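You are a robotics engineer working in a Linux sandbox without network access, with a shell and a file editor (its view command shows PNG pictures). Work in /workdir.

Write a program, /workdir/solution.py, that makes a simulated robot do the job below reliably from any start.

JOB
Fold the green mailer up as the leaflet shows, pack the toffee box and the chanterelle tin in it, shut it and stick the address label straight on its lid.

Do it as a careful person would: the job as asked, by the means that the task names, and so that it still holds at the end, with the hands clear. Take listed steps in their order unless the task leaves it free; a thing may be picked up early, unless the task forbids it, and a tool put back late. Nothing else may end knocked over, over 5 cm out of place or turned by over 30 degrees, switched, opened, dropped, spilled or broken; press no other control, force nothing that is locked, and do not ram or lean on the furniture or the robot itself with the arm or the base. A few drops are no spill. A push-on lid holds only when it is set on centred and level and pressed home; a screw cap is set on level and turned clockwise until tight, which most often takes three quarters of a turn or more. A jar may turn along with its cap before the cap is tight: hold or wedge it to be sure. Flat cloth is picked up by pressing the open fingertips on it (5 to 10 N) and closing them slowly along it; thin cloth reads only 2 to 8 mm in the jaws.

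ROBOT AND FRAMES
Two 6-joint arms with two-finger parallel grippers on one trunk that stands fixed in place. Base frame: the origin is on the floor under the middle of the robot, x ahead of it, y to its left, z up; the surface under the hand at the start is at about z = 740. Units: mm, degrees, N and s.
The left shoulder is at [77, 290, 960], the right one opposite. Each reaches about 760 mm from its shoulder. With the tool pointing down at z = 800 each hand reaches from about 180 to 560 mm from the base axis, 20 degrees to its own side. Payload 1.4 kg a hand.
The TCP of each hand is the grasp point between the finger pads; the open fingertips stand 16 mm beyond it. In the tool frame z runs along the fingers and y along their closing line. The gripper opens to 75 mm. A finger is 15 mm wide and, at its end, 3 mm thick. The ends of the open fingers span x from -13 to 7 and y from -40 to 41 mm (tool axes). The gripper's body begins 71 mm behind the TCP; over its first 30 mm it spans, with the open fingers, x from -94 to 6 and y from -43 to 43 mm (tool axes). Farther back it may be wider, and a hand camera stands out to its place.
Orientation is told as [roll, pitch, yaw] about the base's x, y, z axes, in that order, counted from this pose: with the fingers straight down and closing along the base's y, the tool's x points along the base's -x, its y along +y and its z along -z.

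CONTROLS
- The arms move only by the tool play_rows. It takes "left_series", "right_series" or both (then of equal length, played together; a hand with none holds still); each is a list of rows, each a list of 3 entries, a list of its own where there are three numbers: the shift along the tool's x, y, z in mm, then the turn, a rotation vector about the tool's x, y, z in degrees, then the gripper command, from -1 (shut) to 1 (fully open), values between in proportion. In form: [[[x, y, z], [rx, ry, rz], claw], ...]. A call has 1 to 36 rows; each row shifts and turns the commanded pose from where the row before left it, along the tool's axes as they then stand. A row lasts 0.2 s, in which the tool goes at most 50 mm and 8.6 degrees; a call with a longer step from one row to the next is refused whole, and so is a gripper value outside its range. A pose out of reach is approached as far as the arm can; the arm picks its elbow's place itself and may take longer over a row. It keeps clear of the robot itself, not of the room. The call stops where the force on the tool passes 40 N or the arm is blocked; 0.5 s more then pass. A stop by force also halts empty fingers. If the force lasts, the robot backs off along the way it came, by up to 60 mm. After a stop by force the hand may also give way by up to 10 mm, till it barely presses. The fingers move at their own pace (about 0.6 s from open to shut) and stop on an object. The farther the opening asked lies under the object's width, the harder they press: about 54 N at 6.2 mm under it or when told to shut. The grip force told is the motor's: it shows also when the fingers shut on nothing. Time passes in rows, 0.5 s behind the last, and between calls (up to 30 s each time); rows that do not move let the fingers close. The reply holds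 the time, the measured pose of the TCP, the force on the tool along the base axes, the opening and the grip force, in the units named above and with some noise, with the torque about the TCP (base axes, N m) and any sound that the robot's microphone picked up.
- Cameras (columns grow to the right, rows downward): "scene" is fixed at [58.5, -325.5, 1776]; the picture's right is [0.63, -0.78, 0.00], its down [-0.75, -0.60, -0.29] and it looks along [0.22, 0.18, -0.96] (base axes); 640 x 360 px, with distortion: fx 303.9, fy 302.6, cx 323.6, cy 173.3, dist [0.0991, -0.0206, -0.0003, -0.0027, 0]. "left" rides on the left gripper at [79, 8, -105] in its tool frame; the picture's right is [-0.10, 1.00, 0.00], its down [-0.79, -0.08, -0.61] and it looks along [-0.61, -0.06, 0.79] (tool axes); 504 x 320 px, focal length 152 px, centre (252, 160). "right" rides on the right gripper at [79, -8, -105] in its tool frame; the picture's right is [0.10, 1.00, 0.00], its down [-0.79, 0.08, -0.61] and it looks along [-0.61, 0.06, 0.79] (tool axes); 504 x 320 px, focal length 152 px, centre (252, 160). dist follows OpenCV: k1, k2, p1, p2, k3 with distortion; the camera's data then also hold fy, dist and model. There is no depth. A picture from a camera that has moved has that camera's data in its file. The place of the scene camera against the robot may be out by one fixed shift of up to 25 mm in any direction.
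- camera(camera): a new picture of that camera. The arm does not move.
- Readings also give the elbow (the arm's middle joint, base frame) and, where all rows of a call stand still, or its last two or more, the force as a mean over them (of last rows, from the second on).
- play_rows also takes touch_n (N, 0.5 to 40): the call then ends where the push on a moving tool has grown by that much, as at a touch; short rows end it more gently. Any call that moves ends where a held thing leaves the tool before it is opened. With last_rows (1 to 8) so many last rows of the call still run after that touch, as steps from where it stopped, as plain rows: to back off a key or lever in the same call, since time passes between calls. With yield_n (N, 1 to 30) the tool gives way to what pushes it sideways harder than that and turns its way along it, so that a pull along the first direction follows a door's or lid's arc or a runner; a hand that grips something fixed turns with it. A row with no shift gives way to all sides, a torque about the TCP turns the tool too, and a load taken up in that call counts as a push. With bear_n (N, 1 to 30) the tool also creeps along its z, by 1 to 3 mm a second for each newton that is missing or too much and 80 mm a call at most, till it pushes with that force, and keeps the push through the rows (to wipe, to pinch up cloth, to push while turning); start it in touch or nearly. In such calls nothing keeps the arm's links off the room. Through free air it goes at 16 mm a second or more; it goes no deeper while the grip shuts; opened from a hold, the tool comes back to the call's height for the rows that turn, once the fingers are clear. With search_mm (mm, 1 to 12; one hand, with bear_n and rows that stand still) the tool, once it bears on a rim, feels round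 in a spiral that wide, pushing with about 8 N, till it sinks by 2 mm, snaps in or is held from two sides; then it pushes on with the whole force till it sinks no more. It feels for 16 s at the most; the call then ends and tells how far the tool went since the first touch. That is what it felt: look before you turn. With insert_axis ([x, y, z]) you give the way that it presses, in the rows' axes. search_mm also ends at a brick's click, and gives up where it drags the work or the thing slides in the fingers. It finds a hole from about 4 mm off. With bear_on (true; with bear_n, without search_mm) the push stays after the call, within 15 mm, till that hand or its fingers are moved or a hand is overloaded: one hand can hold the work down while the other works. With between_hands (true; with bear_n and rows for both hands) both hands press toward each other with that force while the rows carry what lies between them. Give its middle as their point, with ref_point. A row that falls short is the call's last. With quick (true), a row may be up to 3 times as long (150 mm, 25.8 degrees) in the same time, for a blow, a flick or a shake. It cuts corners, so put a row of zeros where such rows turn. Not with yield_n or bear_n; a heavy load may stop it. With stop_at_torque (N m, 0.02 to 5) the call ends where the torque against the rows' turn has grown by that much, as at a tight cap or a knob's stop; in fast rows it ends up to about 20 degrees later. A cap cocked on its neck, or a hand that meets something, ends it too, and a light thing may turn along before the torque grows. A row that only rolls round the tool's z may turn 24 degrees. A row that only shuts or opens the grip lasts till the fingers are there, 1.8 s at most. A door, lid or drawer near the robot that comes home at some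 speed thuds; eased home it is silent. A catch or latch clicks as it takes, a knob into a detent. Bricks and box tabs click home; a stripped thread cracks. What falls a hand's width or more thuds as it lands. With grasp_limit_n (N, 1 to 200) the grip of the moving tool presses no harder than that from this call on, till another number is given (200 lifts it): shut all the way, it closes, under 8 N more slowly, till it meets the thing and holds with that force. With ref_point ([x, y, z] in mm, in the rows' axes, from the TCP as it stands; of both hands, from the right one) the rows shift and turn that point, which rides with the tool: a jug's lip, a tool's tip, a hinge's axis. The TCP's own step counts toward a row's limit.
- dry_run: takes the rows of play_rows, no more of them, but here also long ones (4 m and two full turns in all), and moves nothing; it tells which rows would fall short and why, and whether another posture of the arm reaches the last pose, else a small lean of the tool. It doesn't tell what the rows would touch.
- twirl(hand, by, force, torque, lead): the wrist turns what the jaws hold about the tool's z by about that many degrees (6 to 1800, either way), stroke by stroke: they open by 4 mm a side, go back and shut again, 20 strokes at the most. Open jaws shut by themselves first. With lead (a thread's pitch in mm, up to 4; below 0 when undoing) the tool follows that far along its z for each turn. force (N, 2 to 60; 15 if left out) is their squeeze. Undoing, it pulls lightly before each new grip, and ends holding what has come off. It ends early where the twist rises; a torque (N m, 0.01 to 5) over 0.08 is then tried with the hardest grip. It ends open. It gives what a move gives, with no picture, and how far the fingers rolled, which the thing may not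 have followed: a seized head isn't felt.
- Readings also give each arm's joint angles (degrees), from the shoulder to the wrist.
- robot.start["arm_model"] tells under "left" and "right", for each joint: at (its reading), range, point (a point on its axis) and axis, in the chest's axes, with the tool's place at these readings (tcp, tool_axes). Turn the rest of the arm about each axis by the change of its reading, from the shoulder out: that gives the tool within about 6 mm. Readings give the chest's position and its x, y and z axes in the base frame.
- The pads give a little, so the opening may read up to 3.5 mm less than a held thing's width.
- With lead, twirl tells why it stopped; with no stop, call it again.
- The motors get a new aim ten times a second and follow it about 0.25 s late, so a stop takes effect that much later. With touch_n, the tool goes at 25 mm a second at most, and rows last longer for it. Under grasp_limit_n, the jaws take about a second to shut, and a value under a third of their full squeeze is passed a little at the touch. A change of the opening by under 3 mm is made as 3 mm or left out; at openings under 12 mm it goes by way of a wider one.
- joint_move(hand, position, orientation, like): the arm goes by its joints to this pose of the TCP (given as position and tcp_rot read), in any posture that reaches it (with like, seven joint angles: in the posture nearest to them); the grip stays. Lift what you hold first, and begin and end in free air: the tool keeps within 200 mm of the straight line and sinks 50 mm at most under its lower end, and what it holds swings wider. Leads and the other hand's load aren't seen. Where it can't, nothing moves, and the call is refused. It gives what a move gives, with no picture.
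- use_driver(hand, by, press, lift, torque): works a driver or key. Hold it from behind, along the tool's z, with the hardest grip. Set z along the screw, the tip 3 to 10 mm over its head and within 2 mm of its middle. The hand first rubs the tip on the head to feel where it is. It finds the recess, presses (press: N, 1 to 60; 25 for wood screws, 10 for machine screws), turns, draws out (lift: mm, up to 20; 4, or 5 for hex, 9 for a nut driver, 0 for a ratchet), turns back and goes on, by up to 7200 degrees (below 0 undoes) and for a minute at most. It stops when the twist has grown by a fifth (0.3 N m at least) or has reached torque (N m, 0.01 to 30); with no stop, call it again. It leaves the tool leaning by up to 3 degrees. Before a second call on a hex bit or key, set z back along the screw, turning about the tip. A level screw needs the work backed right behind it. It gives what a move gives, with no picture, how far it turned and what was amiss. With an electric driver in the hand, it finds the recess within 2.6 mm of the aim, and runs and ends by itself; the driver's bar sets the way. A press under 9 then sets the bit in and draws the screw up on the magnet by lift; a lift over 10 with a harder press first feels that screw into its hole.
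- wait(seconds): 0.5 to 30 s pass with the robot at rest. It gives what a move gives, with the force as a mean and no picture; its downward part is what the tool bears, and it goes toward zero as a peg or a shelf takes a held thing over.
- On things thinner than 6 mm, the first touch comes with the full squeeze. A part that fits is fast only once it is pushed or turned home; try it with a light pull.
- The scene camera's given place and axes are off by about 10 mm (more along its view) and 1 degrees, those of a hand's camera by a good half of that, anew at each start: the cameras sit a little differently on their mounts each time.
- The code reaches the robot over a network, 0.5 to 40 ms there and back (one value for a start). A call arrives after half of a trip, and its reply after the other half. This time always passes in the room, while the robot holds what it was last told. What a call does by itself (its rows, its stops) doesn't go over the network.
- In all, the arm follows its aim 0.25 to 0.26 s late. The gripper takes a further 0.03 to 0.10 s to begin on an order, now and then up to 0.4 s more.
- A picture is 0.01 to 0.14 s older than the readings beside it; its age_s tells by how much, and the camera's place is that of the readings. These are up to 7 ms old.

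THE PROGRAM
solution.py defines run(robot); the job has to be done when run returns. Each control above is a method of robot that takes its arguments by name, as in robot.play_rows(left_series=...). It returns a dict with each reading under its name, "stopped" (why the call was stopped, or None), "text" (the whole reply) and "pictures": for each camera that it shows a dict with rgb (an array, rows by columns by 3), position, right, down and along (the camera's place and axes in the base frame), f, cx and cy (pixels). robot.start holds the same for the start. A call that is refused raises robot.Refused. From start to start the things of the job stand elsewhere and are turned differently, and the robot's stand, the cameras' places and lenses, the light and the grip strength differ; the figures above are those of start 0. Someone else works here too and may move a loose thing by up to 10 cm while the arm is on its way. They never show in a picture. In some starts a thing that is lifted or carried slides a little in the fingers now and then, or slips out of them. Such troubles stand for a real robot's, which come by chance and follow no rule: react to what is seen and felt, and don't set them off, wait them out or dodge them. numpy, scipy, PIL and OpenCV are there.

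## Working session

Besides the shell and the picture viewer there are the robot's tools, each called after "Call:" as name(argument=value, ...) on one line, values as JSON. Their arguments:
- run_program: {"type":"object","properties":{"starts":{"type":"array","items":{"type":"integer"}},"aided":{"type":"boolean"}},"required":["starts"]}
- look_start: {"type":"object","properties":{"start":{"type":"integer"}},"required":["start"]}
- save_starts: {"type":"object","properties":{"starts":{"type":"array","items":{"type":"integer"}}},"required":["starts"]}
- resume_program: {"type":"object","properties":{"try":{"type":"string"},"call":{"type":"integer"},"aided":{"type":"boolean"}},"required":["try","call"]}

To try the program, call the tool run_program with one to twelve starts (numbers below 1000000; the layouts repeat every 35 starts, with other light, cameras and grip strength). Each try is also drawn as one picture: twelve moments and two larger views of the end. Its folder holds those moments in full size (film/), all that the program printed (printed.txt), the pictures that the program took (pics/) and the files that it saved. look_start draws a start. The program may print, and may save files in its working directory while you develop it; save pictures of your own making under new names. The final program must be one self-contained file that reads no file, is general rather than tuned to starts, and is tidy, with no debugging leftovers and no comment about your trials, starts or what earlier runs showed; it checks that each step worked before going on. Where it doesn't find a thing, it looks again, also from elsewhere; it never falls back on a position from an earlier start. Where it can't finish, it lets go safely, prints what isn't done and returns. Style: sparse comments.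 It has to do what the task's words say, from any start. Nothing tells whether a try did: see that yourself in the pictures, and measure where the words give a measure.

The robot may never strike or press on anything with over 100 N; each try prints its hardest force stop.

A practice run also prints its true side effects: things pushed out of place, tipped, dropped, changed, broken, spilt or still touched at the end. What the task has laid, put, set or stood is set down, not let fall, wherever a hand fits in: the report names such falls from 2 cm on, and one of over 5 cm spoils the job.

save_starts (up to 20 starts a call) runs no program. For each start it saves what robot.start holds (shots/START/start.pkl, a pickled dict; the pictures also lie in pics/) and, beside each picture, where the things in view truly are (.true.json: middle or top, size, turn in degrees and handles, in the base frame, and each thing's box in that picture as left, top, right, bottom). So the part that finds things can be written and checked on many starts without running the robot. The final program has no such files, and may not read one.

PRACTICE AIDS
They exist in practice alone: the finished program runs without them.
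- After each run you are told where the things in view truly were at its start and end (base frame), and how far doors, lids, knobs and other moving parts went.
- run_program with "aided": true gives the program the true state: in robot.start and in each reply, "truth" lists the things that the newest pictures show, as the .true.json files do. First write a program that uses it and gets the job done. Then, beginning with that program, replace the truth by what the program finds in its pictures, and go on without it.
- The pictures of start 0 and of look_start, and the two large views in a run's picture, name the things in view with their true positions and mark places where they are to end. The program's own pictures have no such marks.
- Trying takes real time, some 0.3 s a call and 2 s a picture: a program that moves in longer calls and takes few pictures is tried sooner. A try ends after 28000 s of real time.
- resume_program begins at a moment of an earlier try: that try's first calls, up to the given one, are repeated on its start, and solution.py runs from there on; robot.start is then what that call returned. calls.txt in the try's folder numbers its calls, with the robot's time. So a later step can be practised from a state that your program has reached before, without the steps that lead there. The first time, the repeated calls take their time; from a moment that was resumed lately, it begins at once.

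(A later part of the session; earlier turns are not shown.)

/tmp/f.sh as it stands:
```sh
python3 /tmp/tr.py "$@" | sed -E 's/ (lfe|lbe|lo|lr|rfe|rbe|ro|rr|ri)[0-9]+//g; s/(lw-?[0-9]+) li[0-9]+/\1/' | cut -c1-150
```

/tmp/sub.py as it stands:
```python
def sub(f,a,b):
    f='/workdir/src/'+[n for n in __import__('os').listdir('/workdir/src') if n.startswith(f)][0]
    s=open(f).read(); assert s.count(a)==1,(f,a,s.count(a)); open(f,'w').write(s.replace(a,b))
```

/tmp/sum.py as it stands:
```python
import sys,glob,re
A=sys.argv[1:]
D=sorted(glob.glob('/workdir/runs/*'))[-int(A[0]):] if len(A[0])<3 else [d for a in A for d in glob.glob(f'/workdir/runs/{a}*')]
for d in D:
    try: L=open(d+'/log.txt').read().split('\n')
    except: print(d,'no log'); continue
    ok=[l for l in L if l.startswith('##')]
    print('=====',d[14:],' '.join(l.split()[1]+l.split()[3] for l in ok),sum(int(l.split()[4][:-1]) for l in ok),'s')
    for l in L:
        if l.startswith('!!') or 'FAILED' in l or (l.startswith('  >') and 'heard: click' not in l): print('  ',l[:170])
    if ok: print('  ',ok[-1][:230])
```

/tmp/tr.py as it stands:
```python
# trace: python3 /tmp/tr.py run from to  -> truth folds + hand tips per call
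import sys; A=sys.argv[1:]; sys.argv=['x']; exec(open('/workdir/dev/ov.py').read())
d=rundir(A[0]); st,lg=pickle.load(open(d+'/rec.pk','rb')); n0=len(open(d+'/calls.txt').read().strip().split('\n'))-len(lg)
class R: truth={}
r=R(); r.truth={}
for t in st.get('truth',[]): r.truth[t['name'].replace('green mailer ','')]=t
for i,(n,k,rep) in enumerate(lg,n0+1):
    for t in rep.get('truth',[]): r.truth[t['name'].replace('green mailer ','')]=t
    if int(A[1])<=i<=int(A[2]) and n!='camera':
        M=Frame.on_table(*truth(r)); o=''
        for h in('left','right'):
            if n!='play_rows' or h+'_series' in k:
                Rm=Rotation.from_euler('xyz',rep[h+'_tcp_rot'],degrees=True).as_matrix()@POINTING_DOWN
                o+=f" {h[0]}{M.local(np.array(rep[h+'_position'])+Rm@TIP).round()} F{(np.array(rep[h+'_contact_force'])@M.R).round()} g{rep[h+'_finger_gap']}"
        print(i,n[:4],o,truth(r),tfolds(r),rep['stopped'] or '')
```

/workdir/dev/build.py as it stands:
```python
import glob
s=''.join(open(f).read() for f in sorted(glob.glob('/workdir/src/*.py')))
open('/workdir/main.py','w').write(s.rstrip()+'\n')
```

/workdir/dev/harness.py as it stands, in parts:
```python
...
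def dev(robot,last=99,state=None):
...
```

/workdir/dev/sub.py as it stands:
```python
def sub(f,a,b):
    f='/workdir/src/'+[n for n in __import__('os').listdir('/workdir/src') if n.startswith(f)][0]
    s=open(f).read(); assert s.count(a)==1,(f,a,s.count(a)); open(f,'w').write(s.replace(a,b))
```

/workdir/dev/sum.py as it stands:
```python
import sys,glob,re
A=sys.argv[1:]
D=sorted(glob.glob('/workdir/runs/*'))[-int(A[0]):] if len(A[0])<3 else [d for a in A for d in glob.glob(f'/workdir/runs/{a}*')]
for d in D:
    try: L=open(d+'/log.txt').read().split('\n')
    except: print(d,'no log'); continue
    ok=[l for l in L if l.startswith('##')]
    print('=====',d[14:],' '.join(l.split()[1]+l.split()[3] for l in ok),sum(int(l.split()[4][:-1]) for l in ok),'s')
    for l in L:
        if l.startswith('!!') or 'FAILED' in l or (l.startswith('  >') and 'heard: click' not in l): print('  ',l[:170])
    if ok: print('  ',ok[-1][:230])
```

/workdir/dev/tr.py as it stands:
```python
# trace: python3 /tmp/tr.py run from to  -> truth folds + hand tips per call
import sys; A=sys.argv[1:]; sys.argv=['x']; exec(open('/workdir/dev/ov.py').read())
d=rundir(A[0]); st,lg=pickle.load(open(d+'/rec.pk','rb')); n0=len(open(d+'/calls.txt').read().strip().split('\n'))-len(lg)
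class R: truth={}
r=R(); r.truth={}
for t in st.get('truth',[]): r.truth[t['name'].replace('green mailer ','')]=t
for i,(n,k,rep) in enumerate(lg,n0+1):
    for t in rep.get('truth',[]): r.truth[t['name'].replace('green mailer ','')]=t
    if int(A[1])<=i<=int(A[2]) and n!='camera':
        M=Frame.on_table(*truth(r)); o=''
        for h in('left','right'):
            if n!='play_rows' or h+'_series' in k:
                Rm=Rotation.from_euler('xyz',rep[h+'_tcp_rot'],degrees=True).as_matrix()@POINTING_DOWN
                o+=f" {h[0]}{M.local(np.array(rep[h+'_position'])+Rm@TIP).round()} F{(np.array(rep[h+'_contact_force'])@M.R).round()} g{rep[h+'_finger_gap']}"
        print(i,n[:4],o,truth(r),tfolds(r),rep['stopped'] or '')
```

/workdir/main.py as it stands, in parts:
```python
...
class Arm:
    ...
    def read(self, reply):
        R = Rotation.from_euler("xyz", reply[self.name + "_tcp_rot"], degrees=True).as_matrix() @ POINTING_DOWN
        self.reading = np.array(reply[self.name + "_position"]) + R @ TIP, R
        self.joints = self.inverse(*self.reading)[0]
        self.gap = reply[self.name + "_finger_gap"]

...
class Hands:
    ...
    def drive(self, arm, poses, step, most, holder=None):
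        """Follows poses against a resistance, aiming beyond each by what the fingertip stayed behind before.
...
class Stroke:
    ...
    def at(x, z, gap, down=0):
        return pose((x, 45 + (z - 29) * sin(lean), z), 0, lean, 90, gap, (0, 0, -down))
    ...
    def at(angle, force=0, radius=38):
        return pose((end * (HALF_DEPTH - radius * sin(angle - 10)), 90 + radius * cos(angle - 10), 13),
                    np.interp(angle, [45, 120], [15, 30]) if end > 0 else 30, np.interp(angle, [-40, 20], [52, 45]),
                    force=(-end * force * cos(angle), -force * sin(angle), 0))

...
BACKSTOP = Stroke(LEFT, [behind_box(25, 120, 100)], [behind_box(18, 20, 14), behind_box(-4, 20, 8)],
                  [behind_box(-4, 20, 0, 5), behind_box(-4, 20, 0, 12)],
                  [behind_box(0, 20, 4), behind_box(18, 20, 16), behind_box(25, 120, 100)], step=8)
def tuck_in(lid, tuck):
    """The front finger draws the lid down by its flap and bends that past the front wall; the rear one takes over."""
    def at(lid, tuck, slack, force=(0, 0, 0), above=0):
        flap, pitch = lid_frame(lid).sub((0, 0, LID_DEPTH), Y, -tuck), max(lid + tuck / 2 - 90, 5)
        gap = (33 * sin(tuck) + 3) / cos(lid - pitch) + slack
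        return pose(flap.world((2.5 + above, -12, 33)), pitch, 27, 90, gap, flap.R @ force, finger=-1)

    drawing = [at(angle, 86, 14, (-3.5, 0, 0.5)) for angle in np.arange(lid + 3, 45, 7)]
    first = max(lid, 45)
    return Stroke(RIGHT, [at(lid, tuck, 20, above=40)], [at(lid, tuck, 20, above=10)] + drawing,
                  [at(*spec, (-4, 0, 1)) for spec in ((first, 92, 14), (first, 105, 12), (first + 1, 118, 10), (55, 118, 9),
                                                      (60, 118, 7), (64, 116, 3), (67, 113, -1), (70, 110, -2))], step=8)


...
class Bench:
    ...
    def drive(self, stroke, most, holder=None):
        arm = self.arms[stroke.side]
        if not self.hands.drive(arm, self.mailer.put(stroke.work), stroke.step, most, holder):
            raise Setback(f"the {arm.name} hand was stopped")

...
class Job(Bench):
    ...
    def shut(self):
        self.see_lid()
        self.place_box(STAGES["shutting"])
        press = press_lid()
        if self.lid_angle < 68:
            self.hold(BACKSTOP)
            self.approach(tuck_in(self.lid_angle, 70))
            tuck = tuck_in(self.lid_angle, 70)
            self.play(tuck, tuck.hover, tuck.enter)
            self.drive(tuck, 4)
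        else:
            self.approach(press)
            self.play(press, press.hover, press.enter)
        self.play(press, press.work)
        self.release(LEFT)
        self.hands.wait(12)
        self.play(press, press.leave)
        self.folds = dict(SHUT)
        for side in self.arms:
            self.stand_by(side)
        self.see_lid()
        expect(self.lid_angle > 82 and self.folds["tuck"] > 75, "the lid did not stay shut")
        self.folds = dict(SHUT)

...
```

View /workdir/runs/094_start29/film.png

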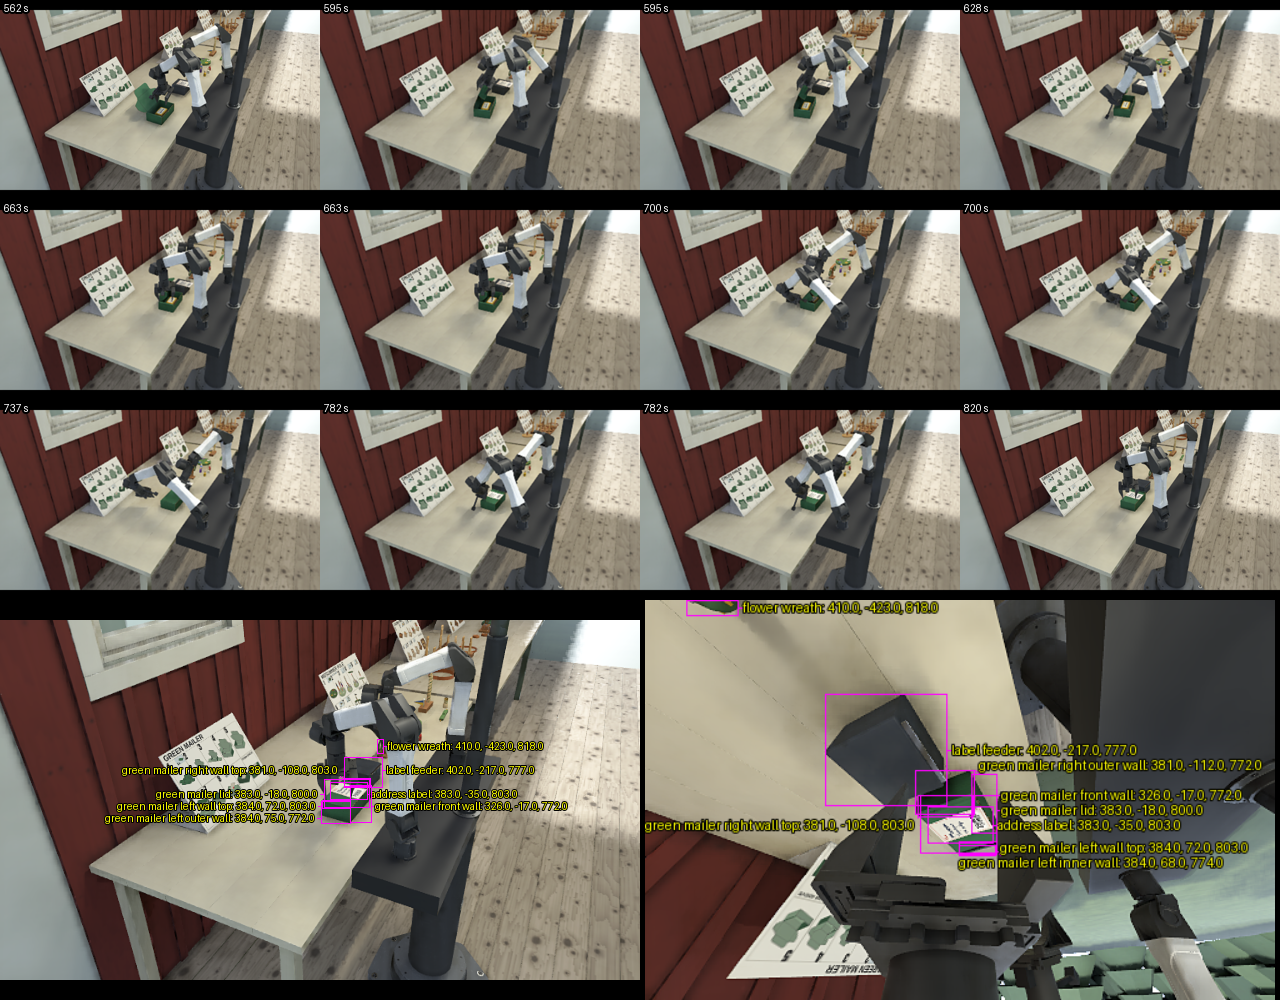

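```bash
cd /workdir
python3 - <<'E'
exec(open('/tmp/sub.py').read())
sub('c','''                  [at(*spec, (-4, 0, 1)) for spec in ((first, 92, 14), (first, 105, 12), (first + 1, 118, 10), (55, 118, 9),
                                                      (60, 118, 7), (64, 116, 3), (67, 113, -1), (70, 110, -2))], step=8)''',
'''                  [at(*spec, (-4, 0, 1)) for spec in ((first, 92, 14), (first, 105, 12), (first + 1, 118, 10), (54, 118, 9))]
                  + [at(*spec, (-2.5, 0, 3)) for spec in ((58, 118, 7), (62, 116, 3), (66, 113, -1), (70, 110, -2))], step=8)''')
sub('f','self.drive(tuck, 4)','self.drive(tuck, 5)')
E
python3 dev/build.py; cp -r src /tmp/src_095; cat > solution.py <<'E'
exec(open('/workdir/dev/harness.py').read()); main.ATTEMPTS=3
def run(robot): dev(robot,99)
E
```

```text
(no output)
```

Call:
run_program(starts=[14,21,5,17], aided=true)

```text
start 14: the program ran to its end; ended at 810 s after 381 calls; force stops 0; side effects: none; picture: runs/095_start14/film.png
truly, at the start (base frame, mm): green mailer middle [463.0, 39.0, 741.0], turned -13.0 degrees; toffee box middle [394.0, 369.0, 749.0], turned 76.0 degrees; green mailer inside top [464.0, 43.0, 743.0], turned -13.0 degrees; chanterelle tin middle [461.0, 522.0, 749.0], turned 149.0 degrees; address label middle [345.0, -230.0, 815.0], turned -74.0 degrees; green mailer left front ear middle [332.0, -19.0, 741.0], turned to -0.0 degrees (shut 90.0, open 0.0); green mailer left wall top middle [309.0, 74.0, 741.0], turned to -0.0 degrees (shut 90.0, open 0.0); green mailer left inner wall middle [277.0, 81.0, 741.0], turned to -0.0 degrees (shut 90.0, open 0.0); green mailer left lid wing middle [400.0, 231.0, 741.0], turned to 0.0 degrees (shut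 90.0, open 0.0); green mailer left outer wall middle [342.0, 66.0, 741.0], turned to -0.0 degrees (shut 90.0, open 0.0); green mailer left back ear middle [370.0, 148.0, 741.0], turned to 0.0 degrees (shut 90.0, open 0.0); green mailer front wall middle [444.0, -45.0, 741.0], turned to 0.0 degrees (shut 90.0, open 0.0); label feeder middle [370.0, -222.0, 777.0], turned -74.0 degrees; green mailer lid middle [501.0, 207.0, 741.0], turned to -0.0 degrees (shut 90.0, open 0.0); green mailer tuck flap middle [519.0, 287.0, 741.0], turned to -0.0 degrees (shut 90.0, open 0.0); green mailer back wall middle [483.0, 124.0, 741.0], turned to -0.0 degrees (shut 90.0, open 0.0)
truly, at the end (base frame, mm): address label middle [378.0, -19.0, 802.0], turned -84.0 degrees; label feeder middle [370.0, -222.0, 777.0], turned -74.0 degrees; green mailer left wall top middle [365.0, 85.0, 803.0], turned to 81.6 degrees (shut 90.0, open 0.0); green mailer right wall top middle [383.0, -94.0, 803.0], turned to 80.3 degrees (shut 90.0, open 0.0); green mailer left outer wall middle [365.0, 89.0, 772.0], turned to 89.6 degrees (shut 90.0, open 0.0); green mailer right outer wall middle [383.0, -98.0, 772.0], turned to 89.6 degrees (shut 90.0, open 0.0); green mailer left inner wall middle [366.0, 81.0, 774.0], turned to 97.7 degrees (shut 90.0, open 0.0); green mailer right inner wall middle [382.0, -91.0, 774.0], turned to 99.0 degrees (shut 90.0, open 0.0); green mailer lid middle [375.0, -4.0, 800.0], turned to 91.4 degrees (shut 90.0, open 0.0); green mailer front wall middle [317.0, -10.0, 772.0], turned to 89.4 degrees (shut 90.0, open 0.0); flower wreath middle [460.0, -423.0, 818.0], turned -90.0 degrees; flower wreath middle [460.0, -537.0, 818.0], turned -90.0 degrees; peg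 dancer middle [430.0, -620.0, 766.0], turned -66.0 degrees
truly, parts that move: green mailer left front ear turns from 90 (shut) to 0 (open) degrees: -0 at the start, -9.8 to 136.8 on the way, 89.5 at the end; green mailer left wall top turns from 90 (shut) to 0 (open) degrees: -0 at the start, -0.1 to 82.7 on the way, 81.6 at the end; green mailer left inner wall turns from 90 (shut) to 0 (open) degrees: -0 at the start, -0 to 105.3 on the way, 97.7 at the end; green mailer left lid wing turns from 90 (shut) to 0 (open) degrees: 0 at the start, 0 to 172 on the way, 103.1 at the end; green mailer left outer wall turns from 90 (shut) to 0 (open) degrees: -0 at the start, -0.3 to 90.4 on the way, 89.6 at the end; green mailer left back ear turns from 90 (shut) to 0 (open) degrees: 0 at the start, -70.7 to 132.5 on the way, 89.5 at the end; green mailer front wall turns from 90 (shut) to 0 (open) degrees: 0 at the start, 0 to 139.6 on the way, 89.4 at the end; green mailer lid turns from 90 (shut) to 0 (open) degrees: -0 at the start, -69.7 to 91.5 on the way, 91.4 at the end
13 ok 375 label [  3. -14.  62.] 0.0 [799.0, 805.0] lid 91.4

start 21: the program ran to its end; ended at 566 s after 255 calls; force stops 0; side effects: parcel front is still touched; parcel left front ear is still touched; picture: runs/095_start21/film.png
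truly, at the start (base frame, mm): green mailer middle [396.0, 48.0, 741.0], turned 93.0 degrees; toffee box middle [487.0, 345.0, 749.0], turned 156.0 degrees; green mailer inside top [392.0, 48.0, 743.0], turned 93.0 degrees; chanterelle tin middle [318.0, 368.0, 749.0], turned 52.0 degrees; address label middle [234.0, -234.0, 815.0], turned -96.0 degrees; green mailer left back ear middle [316.0, -71.0, 741.0], turned to 0.0 degrees (shut 90.0, open 0.0); green mailer left lid wing middle [228.0, -66.0, 741.0], turned to 0.0 degrees (shut 90.0, open 0.0); green mailer back wall middle [308.0, 43.0, 741.0], turned to -0.0 degrees (shut 90.0, open 0.0); green mailer lid middle [223.0, 39.0, 741.0], turned to -0.0 degrees (shut 90.0, open 0.0); green mailer left outer wall middle [402.0, -76.0, 741.0], turned to -0.0 degrees (shut 90.0, open 0.0); green mailer left wall top middle [404.0, -110.0, 741.0], turned to 0.0 degrees (shut 90.0, open 0.0); label feeder middle [260.0, -237.0, 777.0], turned -96.0 degrees; green mailer tuck flap middle [142.0, 34.0, 741.0], turned to -0.0 degrees (shut 90.0, open 0.0); green mailer left inner wall middle [406.0, -143.0, 741.0], turned to 0.0 degrees (shut 90.0, open 0.0); green mailer right inner wall middle [385.0, 239.0, 741.0], turned to 0.0 degrees (shut 90.0, open 0.0); green mailer right wall top middle [387.0, 206.0, 741.0], turned to 0.0 degrees (shut 90.0, open 0.0)
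truly, at the end (base frame, mm): green mailer middle [391.0, 113.0, 741.0], turned -102.0 degrees; toffee box middle [412.0, 499.0, 749.0], turned 156.0 degrees; green mailer inside top [395.0, 112.0, 743.0], turned -102.0 degrees; chanterelle tin middle [276.0, 454.0, 749.0], turned 53.0 degrees; address label middle [234.0, -234.0, 815.0], turned -96.0 degrees; green mailer left front ear middle [380.0, 212.0, 771.0], turned to 79.3 degrees (shut 90.0, open 0.0); green mailer right front ear middle [340.0, 27.0, 771.0], turned to 79.0 degrees (shut 90.0, open 0.0); green mailer left back ear middle [449.0, 205.0, 773.0], turned to 61.1 degrees (shut 90.0, open 0.0); green mailer left inner wall middle [420.0, 250.0, 788.0], turned to 69.3 degrees (shut 90.0, open 0.0); green mailer left outer wall middle [417.0, 233.0, 749.0], turned to 14.8 degrees (shut 90.0, open 0.0); green mailer front wall middle [336.0, 125.0, 772.0], turned to 90.2 degrees (shut 90.0, open 0.0); green mailer left wall top middle [423.0, 264.0, 760.0], turned to 37.8 degrees (shut 90.0, open 0.0); green mailer right outer wall middle [365.0, -8.0, 742.0], turned to 0.2 degrees (shut 90.0, open 0.0); green mailer right back ear middle [406.0, 12.0, 773.0], turned to 77.7 degrees (shut 90.0, open 0.0); green mailer back wall middle [450.0, 100.0, 772.0], turned to 83.8 degrees (shut 90.0, open 0.0); green mailer left lid wing middle [512.0, 194.0, 843.0], turned to 0.2 degrees (shut 90.0, open 0.0)
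truly, parts that move: green mailer left back ear turns from 90 (shut) to 0 (open) degrees: 0 at the start, -64.5 to 125.3 on the way, 61.1 at the end; green mailer left lid wing turns from 90 (shut) to 0 (open) degrees: 0 at the start, 0 to 0.3 on the way, 0.2 at the end; green mailer back wall turns from 90 (shut) to 0 (open) degrees: -0 at the start, -0 to 156.7 on the way, 83.8 at the end; green mailer lid turns from 90 (shut) to 0 (open) degrees: -0 at the start, -68.6 to 10.6 on the way, -37.3 at the end; green mailer left outer wall turns from 90 (shut) to 0 (open) degrees: -0 at the start, -0.1 to 90.4 on the way, 14.8 at the end; green mailer left wall top turns from 90 (shut) to 0 (open) degrees: 0 at the start, 0 to 73.6 on the way, 37.8 at the end; green mailer tuck flap turns from 90 (shut) to 0 (open) degrees: -0 at the start, -0 to 29.4 on the way, 9.6 at the end; green mailer left inner wall turns from 90 (shut) to 0 (open) degrees: 0 at the start, 0 to 117.4 on the way, 69.3 at the end
6 FAIL 255

start 5: the program ran to its end; ended at 519 s after 243 calls; force stops 0; side effects: parcel front is still touched; parcel left front ear is still touched; picture: runs/095_start5/film.png
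truly, at the start (base frame, mm): green mailer middle [397.0, 9.0, 741.0], turned -145.0 degrees; toffee box middle [573.0, 321.0, 749.0], turned 46.0 degrees; green mailer inside top [400.0, 6.0, 743.0], turned -145.0 degrees; chanterelle tin middle [404.0, 250.0, 749.0], turned -150.0 degrees; address label middle [403.0, -365.0, 815.0], turned -118.0 degrees; green mailer right outer wall middle [296.0, -63.0, 741.0], turned to -0.0 degrees (shut 90.0, open 0.0); green mailer right back ear middle [353.0, -127.0, 741.0], turned to 0.0 degrees (shut 90.0, open 0.0); green mailer right wall top middle [268.0, -82.0, 741.0], turned to -0.0 degrees (shut 90.0, open 0.0); green mailer right inner wall middle [241.0, -101.0, 741.0], turned to -0.0 degrees (shut 90.0, open 0.0); green mailer left front ear middle [442.0, 145.0, 741.0], turned to -0.0 degrees (shut 90.0, open 0.0); green mailer front wall middle [347.0, 80.0, 741.0], turned to 0.0 degrees (shut 90.0, open 0.0); green mailer right front ear middle [254.0, 13.0, 741.0], turned to -0.0 degrees (shut 90.0, open 0.0); green mailer back wall middle [448.0, -62.0, 741.0], turned to -0.0 degrees (shut 90.0, open 0.0); green mailer right lid wing middle [412.0, -193.0, 741.0], turned to 0.0 degrees (shut 90.0, open 0.0); green mailer lid middle [497.0, -132.0, 741.0], turned to -0.0 degrees (shut 90.0, open 0.0); green mailer left outer wall middle [499.0, 80.0, 741.0], turned to -0.0 degrees (shut 90.0, open 0.0)
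truly, at the end (base frame, mm): green mailer middle [441.0, -8.0, 742.0], turned -90.0 degrees; toffee box middle [573.0, 321.0, 749.0], turned 46.0 degrees; chanterelle tin middle [353.0, 383.0, 749.0], turned -150.0 degrees; address label middle [403.0, -365.0, 815.0], turned -118.0 degrees; green mailer left front ear middle [409.0, 82.0, 771.0], turned to 90.0 degrees (shut 90.0, open 0.0); green mailer left back ear middle [473.0, 87.0, 771.0], turned to 77.9 degrees (shut 90.0, open 0.0); green mailer left outer wall middle [441.0, 114.0, 750.0], turned to 16.9 degrees (shut 90.0, open 0.0); green mailer right front ear middle [408.0, -103.0, 771.0], turned to 78.3 degrees (shut 90.0, open 0.0); green mailer front wall middle [384.0, -8.0, 772.0], turned to 89.6 degrees (shut 90.0, open 0.0); green mailer left wall top middle [441.0, 144.0, 763.0], turned to 57.2 degrees (shut 90.0, open 0.0); green mailer left inner wall middle [441.0, 148.0, 796.0], turned to 11.7 degrees (shut 90.0, open 0.0); green mailer right back ear middle [472.0, -102.0, 771.0], turned to 82.3 degrees (shut 90.0, open 0.0); green mailer right outer wall middle [440.0, -132.0, 742.0], turned to 0.8 degrees (shut 90.0, open 0.0); green mailer back wall middle [498.0, -8.0, 772.0], turned to 89.0 degrees (shut 90.0, open 0.0); green mailer left lid wing middle [531.0, 96.0, 848.0], turned to 0.2 degrees (shut 90.0, open 0.0); green mailer lid middle [530.0, -9.0, 847.0], turned to -35.1 degrees (shut 90.0, open 0.0)
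truly, parts that move: green mailer right outer wall turns from 90 (shut) to 0 (open) degrees: -0 at the start, -0 to 5.1 on the way, 0.8 at the end; green mailer right back ear turns from 90 (shut) to 0 (open) degrees: 0 at the start, -71.8 to 141.2 on the way, 82.3 at the end; green mailer right wall top turns from 90 (shut) to 0 (open) degrees: -0 at the start, -0.2 to 0.6 on the way, 0.5 at the end; green mailer right inner wall turns from 90 (shut) to 0 (open) degrees: -0 at the start, -0 to 0.3 on the way, 0.1 at the end; green mailer left front ear turns from 90 (shut) to 0 (open) degrees: -0 at the start, -12 to 136.6 on the way, 90 at the end; green mailer front wall turns from 90 (shut) to 0 (open) degrees: 0 at the start, 0 to 140.7 on the way, 89.6 at the end; green mailer right front ear turns from 90 (shut) to 0 (open) degrees: -0 at the start, -12 to 135.6 on the way, 78.3 at the end; green mailer back wall turns from 90 (shut) to 0 (open) degrees: -0 at the start, -0 to 159 on the way, 89 at the end
6 FAIL 243

start 17: the program ran to its end; ended at 832 s after 397 calls; force stops 0; side effects: none; picture: runs/095_start17/film.png
truly, at the start (base frame, mm): green mailer middle [432.0, -74.0, 741.0], turned 118.0 degrees; toffee box middle [501.0, 246.0, 749.0], turned 99.0 degrees; green mailer inside top [428.0, -76.0, 743.0], turned 118.0 degrees; chanterelle tin middle [377.0, 292.0, 749.0], turned -5.0 degrees; address label middle [404.0, -374.0, 815.0], turned -83.0 degrees; green mailer right inner wall middle [341.0, 94.0, 741.0], turned to 0.0 degrees (shut 90.0, open 0.0); green mailer left back ear middle [411.0, -216.0, 741.0], turned to 0.0 degrees (shut 90.0, open 0.0); green mailer left lid wing middle [329.0,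 -248.0, 741.0], turned to 0.0 degrees (shut 90.0, open 0.0); green mailer right wall top middle [357.0, 65.0, 741.0], turned to 0.0 degrees (shut 90.0, open 0.0); green mailer back wall middle [355.0, -116.0, 741.0], turned to -0.0 degrees (shut 90.0, open 0.0); green mailer lid middle [280.0, -156.0, 741.0], turned to -0.0 degrees (shut 90.0, open 0.0); green mailer right outer wall middle [373.0, 35.0, 741.0], turned to -0.0 degrees (shut 90.0, open 0.0); green mailer left outer wall middle [491.0, -183.0, 741.0], turned to -0.0 degrees (shut 90.0, open 0.0); green mailer left wall top middle [507.0, -213.0, 741.0], turned to 0.0 degrees (shut 90.0, open 0.0); green mailer right back ear middle [302.0, -14.0, 741.0], turned to 0.0 degrees (shut 90.0, open 0.0); label feeder middle [429.0, -371.0, 777.0], turned -83.0 degrees
truly, at the end (base frame, mm): address label middle [392.0, -48.0, 802.0], turned -89.0 degrees; green mailer left wall top middle [389.0, 57.0, 803.0], turned to 80.4 degrees (shut 90.0, open 0.0); green mailer right wall top middle [388.0, -123.0, 803.0], turned to 80.7 degrees (shut 90.0, open 0.0); green mailer left outer wall middle [389.0, 60.0, 772.0], turned to 89.6 degrees (shut 90.0, open 0.0); green mailer right outer wall middle [388.0, -127.0, 772.0], turned to 89.6 degrees (shut 90.0, open 0.0); green mailer left inner wall middle [389.0, 53.0, 774.0], turned to 98.8 degrees (shut 90.0, open 0.0); green mailer right inner wall middle [388.0, -120.0, 774.0], turned to 98.5 degrees (shut 90.0, open 0.0); label feeder middle [429.0, -371.0, 777.0], turned -83.0 degrees; green mailer lid middle [389.0, -33.0, 800.0], turned to 91.5 degrees (shut 90.0, open 0.0); green mailer front wall middle [332.0, -33.0, 772.0], turned to 89.5 degrees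 (shut 90.0, open 0.0)
truly, parts that move: green mailer right inner wall turns from 90 (shut) to 0 (open) degrees: 0 at the start, 0 to 111.8 on the way, 98.5 at the end; green mailer left back ear turns from 90 (shut) to 0 (open) degrees: 0 at the start, -72.5 to 126.8 on the way, 89.5 at the end; green mailer left lid wing turns from 90 (shut) to 0 (open) degrees: 0 at the start, 0 to 172 on the way, 103.1 at the end; green mailer right wall top turns from 90 (shut) to 0 (open) degrees: 0 at the start, 0 to 80.9 on the way, 80.7 at the end; green mailer back wall turns from 90 (shut) to 0 (open) degrees: -0 at the start, -0 to 159.2 on the way, 90.9 at the end; green mailer lid turns from 90 (shut) to 0 (open) degrees: -0 at the start, -64.7 to 91.5 on the way, 91.5 at the end; green mailer right outer wall turns from 90 (shut) to 0 (open) degrees: -0 at the start, -0 to 90.4 on the way, 89.6 at the end; green mailer left outer wall turns from 90 (shut) to 0 (open) degrees: -0 at the start, -0 to 90.4 on the way, 89.6 at the end
13 ok 391 label [  4. -15.  62.] 1.0 [799.0, 805.0] lid 91.5
```

```bash
cd /workdir; python3 /tmp/sum.py 4
```

```text
===== 095_start14 0@27 1@33 2@84 3@127 4@151 5@169 6@192 7@217 8@236 9@267 10@321 11@349 12@364 13@375 1657 s
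   !! [241] Setback: the jaws missed the chanterelle tin.
     > 336 ['stopped in row 2 (right hand): the held thing left the tool; the commanded pose is now the measured one']
     > 338 ['stopped in row 2 (right hand): the held thing left the tool; the commanded pose is now the measured one']
     > 341 ['stopped in row 2 (right hand): the held thing left the tool; the commanded pose is now the measured one']
   ## 13 ok @375 48s [374.  -5.   6.] fr89 ba91 li91 tu88 lfe90 lbe90 lw103 lo90 lr82 li98 rfe90 rbe90 rw98 ro90 rr80 ri99 label [  3. -14.  62.] 0.0 [799.0, 805.0] lid 91.4 
===== 095_start17 0@27 1@39 2@82 3@117 4@135 5@154 6@177 7@224 8@241 9@256 10@317 11@345 12@380 13@391 1731 s
   !! [193] Setback: the side wall did not roll in.
     > 332 ['stopped in row 2 (right hand): the held thing left the tool; the commanded pose is now the measured one']
     > 334 ['stopped in row 1 (right hand): the held thing left the tool; the commanded pose is now the measured one']
     > 337 ['stopped in row 2 (right hand): the held thing left the tool; the commanded pose is now the measured one']
   !! [355] Setback: the label stayed on its feeder.
   ## 13 ok @391 56s [388. -33.   0.] fr90 ba91 li92 tu88 lfe90 lbe90 lw103 lo90 lr80 li99 rfe90 rbe90 rw99 ro90 rr81 ri98 label [  4. -15.  62.] 1.0 [799.0, 805.0] lid 91.5 
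===== 095_start21 0@27 1@39 2@100 3@142 4@160 5@179 6@255 1179 s
   !! [225] Setback: the wall's tabs did not click home.
   !! [240] Setback: the jaws missed the card.
   !! [255] Setback: the jaws missed the card.
   ## 6 FAIL @255 489s [391. 113. -12.] fr90 ba84 li-37 tu10 lfe79 lbe61 lo15 lr38 li69 rfe79 rbe78  
===== 095_start5 0@27 1@33 2@79 3@114 4@132 5@151 6@243 1098 s
   !! [167] Setback: the side wall did not roll in.
   !! [206] Setback: the side wall did not roll in.
   !! [243] Setback: the side wall did not roll in.
   ## 6 FAIL @243 480s [441.  -8.   0.] fr90 ba89 li-35 tu8 lfe90 lbe78 lo17 lr57 li12 rfe78 rbe82  
```

```bash
cd /workdir; cat > /tmp/g.sh <<'E'
python3 /tmp/tr.py "$@" | sed -E 's/ (tu|lw|rw)[0-9-]+//g; s/ li-[0-9]+//' | cut -c1-175
E
sh /tmp/g.sh 095_start5 151 168 | sed 's/ rfe.*//'; echo; sh /tmp/g.sh 095_start21 179 225 | sed 's/ rfe.*//'
```

```text
152 play  r[-54. -47.  28.] F[-2. -0. 10.] g2.1 [428.  -6.   0.] fr92 ba80 lfe79 lbe78
153 play  l[ 51.  89. 108.] F[-0.  1. -1.] g44.8 [428.  -6.   0.] fr92 ba80 lfe79 lbe78
155 play  l[18. 87. 41.] F[ 3. -2.  0.] g1.8 [428.  -5.   0.] fr92 ba92 lfe79 lbe90
156 wait  l[18. 87. 41.] F[ 1. -2. -0.] g1.8 r[-53. -48.  28.] F[-3.  1.  9.] g2.1 [428.  -5.   0.] fr92 ba92 lfe79 lbe90
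157 play  l[ 23.  86. 104.] F[-0. -0. -3.] g29.7 [428.  -5.   0.] fr92 ba91 lfe79 lbe78
158 play  l[  1. 245.  47.] F[-0. -0.  0.] g0.0 [428.  -5.   0.] fr92 ba91 lfe79 lbe78
160 play  r[-55. -48.  33.] F[-1. -0.  1.] g2.1 [440.  -6.  -1.] fr90 ba90 lfe79 lbe78
161 play  l[-17. 210.   2.] F[ 3.  3. -1.] g0.0 [441.  -8.  -1.] fr90 ba90 lfe79 lbe78
162 play  r[-57. -45.  28.] F[ 2. -5. 10.] g2.1 [441. -10.  -1.] fr90 ba90 lfe79 lbe78 lo6 lr4 li3
163 play  l[-13. 106.  94.] F[-4.  3.  2.] g74.2 [441.  -9.  -1.] fr90 ba82 lfe90 lbe90 lo90 lr19 li11
164 play  l[-16.  94.  54.] F[-4.  2. 10.] g74.2 [441.  -9.  -1.] fr90 ba86 lfe90 lbe108 lo90 lr65 li53
165 play  l[-15.  82.  30.] F[-3.  3.  2.] g17.8 [441.  -7.   0.] fr90 ba86 lfe90 lbe90 lo90 lr86 li78
166 wait  l[-15.  82.  30.] F[-3.  3.  2.] g17.1 r[-57. -46.  28.] F[-1. -2.  9.] g2.1 [441.  -7.   0.] fr90 ba86 lfe90 lbe90 lo90 lr84 li82
167 play  r[-57. -46.  28.] F[-0. -2.  8.] g2.1 [441.  -8.  -1.] fr90 ba86 lfe90 lbe90 lo90 lr82 li84
168 play  l[-14.  81.  30.] F[-2.  0.  2.] g42.0 [441.  -8.  -1.] fr90 ba86 lfe89 lbe89 lo88 lr79 li69

180 play  l[ 42.  88. 118.] F[ 0.  1. -2.] g44.6 [397. 115. -10.] fr90 ba78 lfe80 lbe73
182 play  l[17. 82. 56.] F[-1.  1.  9.] g1.9 [397. 115. -10.] fr90 ba92 lfe80 lbe90
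183 wait  l[17. 82. 56.] F[-1.  1.  8.] g1.9 r[-67. -38.  42.] F[1. 0. 7.] g2.2 [397. 115. -10.] fr90 ba92 lfe80 lbe90
184 play  l[ 22.  83. 117.] F[-1.  0. -2.] g29.9 [397. 115. -10.] fr90 ba89 lfe80 lbe73
185 play  l[ -5. 251.  46.] F[-4. -4.  2.] g0.0 [397. 115. -10.] fr90 ba89 lfe80 lbe73
187 play  r[-65. -41.  51.] F[-3. -3.  0.] g2.2 [399. 118. -11.] fr89 ba88 lfe80 lbe73
188 play  l[-11. 211.   4.] F[ 3.  4. -2.] g0.0 [398. 115. -11.] fr90 ba87 lfe80 lbe73 lo1
189 play  r[-68. -38.  41.] F[ 0. -5. 13.] g2.2 [397. 111. -11.] fr90 ba87 lfe80 lbe73 lo7 lr4 li3
190 play  l[ -6. 106. 104.] F[-2.  2.  0.] g73.9 [397. 111. -11.] fr90 ba87 lfe90 lbe90 lo90 lr17 li13
191 play  l[-8. 90. 63.] F[-3.  1.  2.] g73.9 [397. 111. -11.] fr90 ba87 lfe89 lbe89 lo88 lr66 li56
192 play  l[-5. 83. 39.] F[-2. -1.  2.] g8.6 [396. 113. -10.] fr90 ba81 lfe90 lbe90 lo90 lr69 li111
193 wait  l[-5. 83. 40.] F[ 1. -3.  0.] g8.5 r[-67. -37.  42.] F[ 0.  1. 10.] g2.2 [396. 113. -10.] fr90 ba82 lfe90 lbe90 lo90 lr69 li111
194 play  r[-67. -37.  42.] F[ 0.  0. 10.] g2.2 [396. 113. -10.] fr90 ba82 lfe90 lbe90 lo90 lr69 li111
195 play  l[-5. 83. 40.] F[ 1. -1.  0.] g8.5 [396. 113. -10.] fr90 ba82 lfe90 lbe90 lo90 lr69 li111
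196 play  l[-5. 84. 40.] F[ 2. -2.  0.] g9.0 [396. 113. -10.] fr90 ba82 lfe90 lbe90 lo90 lr69 li111
197 wait  l[-5. 84. 40.] F[ 2. -2.  0.] g9.0 r[-67. -37.  42.] F[-0. -1. 10.] g2.2 [396. 113. -10.] fr90 ba82 lfe90 lbe90 lo90 lr69 li111
198 play  l[-9. 82. 37.] F[-1. -1.  4.] g9.1 [396. 114. -10.] fr90 ba82 lfe90 lbe90 lo90 lr69 li111
199 play  l[-14.  83.  31.] F[ 0. -2. 18.] g9.1 [396. 114. -10.] fr90 ba83 lfe90 lbe90 lo90 lr73 li107
200 wait  l[-14.  83.  31.] F[ 1. -3. 18.] g9.1 r[-67. -38.  42.] F[-1.  0. 10.] g2.2 [396. 114. -10.] fr90 ba83 lfe90 lbe90 lo90 lr74 li107
201 play  l[-8. 81. 39.] F[-5. -0.  1.] g14.2 [396. 115. -11.] fr90 ba83 lfe90 lbe90 lo90 lr62 li110
202 play  l[-7. 83. 39.] F[-1. -1. -1.] g8.6 [396. 115. -11.] fr90 ba83 lfe90 lbe90 lo90 lr65 li115
203 play  l[-7. 83. 39.] F[-0. -1.  0.] g8.6 [396. 115. -11.] fr90 ba83 lfe90 lbe90 lo90 lr65 li115
204 wait  l[-7. 83. 39.] F[-1. -1. -0.] g8.6 r[-66. -39.  42.] F[-0. -1.  7.] g2.2 [396. 115. -11.] fr90 ba83 lfe90 lbe90 lo90 lr65 li115
205 play  l[-9. 83. 37.] F[ 2. -1.  9.] g8.6 [395. 116. -10.] fr90 ba83 lfe90 lbe90 lo90 lr65 li115
206 play  l[-15.  83.  31.] F[-0. -3. 24.] g8.6 [395. 116. -10.] fr90 ba83 lfe90 lbe90 lo90 lr66 li114
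207 play  l[-16.  83.  29.] F[-1. -2. 23.] g8.6 [395. 116. -10.] fr90 ba83 lfe90 lbe90 lo90 lr67 li113
208 wait  l[-16.  83.  29.] F[-0. -2. 23.] g8.6 r[-65. -38.  42.] F[0. 1. 7.] g2.2 [395. 116. -10.] fr90 ba83 lfe90 lbe90 lo90 lr67 li113
209 play  l[-5. 81. 39.] F[ 2. -2. -3.] g13.9 [395. 116. -10.] fr90 ba83 lfe90 lbe90 lo90 lr61 li112
210 play  l[-5. 83. 39.] F[-2. -1. -1.] g8.3 [396. 116. -10.] fr90 ba83 lfe90 lbe90 lo90 lr64 li116
211 play  l[-6. 83. 39.] F[-3. -1.  0.] g9.0 [396. 116. -11.] fr90 ba83 lfe90 lbe90 lo90 lr64 li116
212 wait  l[-6. 83. 39.] F[-2.  1.  0.] g9.0 r[-65. -39.  42.] F[-0.  1.  7.] g2.2 [396. 116. -11.] fr90 ba83 lfe90 lbe90 lo90 lr64 li116
213 play  l[-7. 82. 37.] F[-2.  0.  8.] g9.0 [395. 117. -10.] fr90 ba83 lfe90 lbe90 lo90 lr64 li116
214 play  l[-10.  82.  32.] F[ 2. -1. 14.] g9.1 [395. 117. -10.] fr90 ba83 lfe90 lbe90 lo90 lr71 li109
215 wait  l[-10.  82.  32.] F[ 3. -2. 14.] g9.1 r[-65. -39.  42.] F[-0.  0.  7.] g2.2 [395. 117. -10.] fr90 ba83 lfe90 lbe90 lo90 lr71 li109
216 play  l[-5. 81. 41.] F[-3. -1. -2.] g14.4 [396. 116. -11.] fr90 ba83 lfe90 lbe90 lo90 lr60 li112
217 play  l[-3. 83. 41.] F[-4. -0. -0.] g8.3 [396. 116. -11.] fr90 ba83 lfe90 lbe90 lo90 lr63 li117
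218 play  l[-3. 83. 41.] F[-1. -1. -0.] g8.5 [396. 116. -11.] fr90 ba83 lfe90 lbe90 lo90 lr63 li117
219 wait  l[-3. 83. 41.] F[-2. -1.  0.] g8.5 r[-65. -39.  42.] F[-1.  1.  6.] g2.2 [396. 116. -11.] fr90 ba83 lfe90 lbe90 lo90 lr63 li117
220 play  l[-6. 82. 40.] F[ 6. -2.  4.] g8.5 [396. 117. -10.] fr90 ba83 lfe90 lbe90 lo90 lr62 li117
221 play  l[-11.  83.  34.] F[ 2. -2. 24.] g8.5 [395. 117. -10.] fr90 ba83 lfe90 lbe90 lo90 lr62 li117
222 play  l[-14.  83.  30.] F[ 4. -2. 25.] g8.5 [395. 117. -10.] fr90 ba83 lfe90 lbe90 lo90 lr63 li117
223 wait  l[-14.  83.  30.] F[ 3. -2. 26.] g8.5 r[-65. -39.  42.] F[1. 2. 6.] g2.2 [395. 117. -10.] fr90 ba83 lfe90 lbe90 lo90 lr63 li117
224 play  l[ 3. 81. 43.] F[-2. -0.  1.] g14.1 [395. 117. -10.] fr90 ba82 lfe90 lbe90 lo90 lr59 li113
225 play  l[  7.  84. 110.] F[ 1. -1. -1.] g40.2 [395. 117. -10.] fr90 ba82 lfe86 lbe81 lo51 lr40 li70
```

```bash
cd /workdir; sh /tmp/g.sh 095_start17 181 193 | sed -E 's/ lfe.* li[0-9]+//'; sed -n '/^== 6/,/^!!/p' runs/095_start5/log.txt | cut -c1-200; sed -n '/^== 12/,/^## 12/p' runs/095_start17/log.txt | cut -c1-120; sed -n '/^== 9/,/^## 9/p' runs/095_start14/log.txt | cut -c1-120
```

```text
182 play  l[-4. 80. 39.] F[-4.  2.  8.] g8.7 [358. -47. -17.] fr90 ba88 rfe78 rbe82 
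183 play  l[-2. 86. 38.] F[-2. -2.  9.] g8.6 [392.  66.  -2.] fr90 ba88 rfe78 rbe82 
184 play  r[  -6. -240.   48.] F[ 1.  0. -1.] g0.0 [392.  66.  -2.] fr90 ba88 rfe78 rbe82 
186 play  l[-3. 86. 40.] F[ 0.  0. -0.] g8.6 [395.  78.  -2.] fr90 ba88 rfe78 rbe82 
187 play  r[  -5. -222.    8.] F[ 2. -2.  0.] g0.0 [395.  80.  -2.] fr90 ba88 rfe78 rbe82 
188 play  l[-4. 83. 38.] F[-1.  2.  6.] g8.7 [393.  74.  -1.] fr90 ba88 rfe78 rbe82 
189 play  r[  -2. -120.   84.] F[-2. -2.  0.] g74.0 [393.  74.  -1.] fr90 ba88 rfe78 rbe82 
190 play  r[  -8. -117.   42.] F[-1. -1.  1.] g74.0 [393.  74.  -1.] fr90 ba88 rfe78 rbe82 
191 play  r[  -3. -103.   20.] F[-0.  4. -0.] g2.1 [392.  68.  -1.] fr90 ba88 rfe88 rbe82 
192 wait  l[-3. 85. 38.] F[-1. -1.  3.] g8.6 r[  -3. -103.   20.] F[ 0.  3. -1.] g2.1 [392.  68.  -1.] fr90 ba88 rfe88 rbe82 
193 play  l[-3. 85. 38.] F[-1. -0.  4.] g8.6 [392.  68.  -1.] fr90 ba88 rfe88 rbe82 
== 6 fold the left side wall
 [152] r  off [-10.3  -1.8  -3.1] F [ 0.  0. -8.] felt [-2. -0. 10.] gap 2.1
 [154] look True [423.  -7.   0.] d [-11.  -2.   0.] err [-5. -1.  0.] [(98, 0.76), (27, 0.17)] fr90/92 ba79/80 li-34/-35 tu7/8 lfe85/79 rfe85/78 lbe83/78 rbe86/82
 [155] l  off [-0.3  1.5 -1.6] F [ 0.  0. -2.] felt [ 3. -2.  0.] gap 1.8
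 [159] look True [422.  -3.   0.] d [-1.  4.  0.] err [-6.  2.  0.] [(183, 0.87)] fr91/92 ba91/91 li-35/-35 tu5/8 lfe85/79 rfe85/78 lbe83/78 rbe85/82
 [160] r  off [-0.4  0.6 -1.3] F [0. 0. 2.] felt [-1. -0.  1.] gap 2.1
 [162] r  off [-1.4 -3.3 -2.8] F [ 0.  0. -8.] felt [ 2. -5. 10.] gap 2.1
 [163] l  off [ 0.3 -4.5  1.6] F [ 0. -3. -1.] felt [-4.  3.  2.] gap 74.2
 [165] l  off [ 0.4 -7.2 -0.1] F [ 0.  0. -2.] felt [-3.  3.  2.] gap 17.8
 [167] r  off [-0.8 -1.8 -2.8] F [ 0.  0. -8.] felt [-0. -2.  8.] gap 2.1
!! [167] Setback: the side wall did not roll in.
== 12 stick the label on
 [348] look True [390. -19.   2.] d [ 0.  3. -0.] err [-0. 15.  2.] [(404, 0.85)] fr92/89 ba91/91 li89/92 tu87/88 lfe84/
 [349] l  off [-4.7  1.3 -2.2] F [  0.   0. -12.] felt [-3. -0. 14.] gap 0.0
 [351] label True [ 420. -362.    9.] err [16. 12.] 1.9 (25, 90)
  whiteness 1.0
!! [355] Setback: the label stayed on its feeder.
 [363] look True [390. -21.   2.] d [-0. -2.  0.] err [-0. 13.  2.] [(437, 0.76), (437, 0.76)] fr91/89 ba91/91 li88/92 t
 [366] look True [389. -18.   2.] d [-0.  3. -0.] err [-1. 16.  2.] [(416, 0.85)] fr92/89 ba91/91 li90/92 tu86/88 lfe84/
 [367] l  off [-4.3  2.4 -2.4] F [  0.   0. -12.] felt [-2. -0. 15.] gap 0.0
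 [369] label False [ 437. -360.    9.] err [15. 12.] 2.3 (25, 90)
 [371] label True [ 438. -359.    9.] err [16. 13.] 2.4 (25, 90)
  whiteness 0.02
 [377] look True [391. -16.   4.] d [1. 2. 1.] err [ 1. 18.  4.] [(165, 0.79), (168, 0.79)] fr92/90 ba95/91 li96/92 tu86
## 12 ok @380 170s [390. -34.   0.] fr90 ba91 li92 tu88 lfe90 lbe90 lw103 lo90 lr80 li99 rfe90 rbe90 rw99 ro90 rr81 ri98
== 9 pack the chanterelle tin
 [238] good cha True [490. 497. 146.] err [ 29. -25.] -3
!! [241] Setback: the jaws missed the chanterelle tin.
 [249] look True [388. 158.   1.] d [ 1. -0. -1.] err [ 14. -21.  -3.] [(319, 0.81), (320, 0.81)] fr86/89 ba90/89 li-38/
 [251] good cha False [465. 467. 145.] err [ 28. -23.] -3
 [253] good cha True [465. 466. 145.] err [ 28. -24.] -3
 [261] look True [388. 159.   2.] d [-0.  1.  1.] err [ 14. -20.  -2.] [(288, 0.71), (288, 0.7)] fr89/89 ba87/89 li-35/-
 [263] l  off [ 0.1 -1.   1.8] F [ 0.  0. -2.] felt [ 2. -1.  1.] gap 51.4
 [264] l  off [-0.  -1.1  1.7] F [ 0.  0. -2.] felt [-0. -0.  0.] gap 62.5
## 9 ok @267 64s [374. 179.   4.] fr89 ba89 li-38 tu7 lfe90 lbe90 lo90 lr80 li99 rfe90 rbe90 ro90 rr80 ri99  tof[-1. -1.
```

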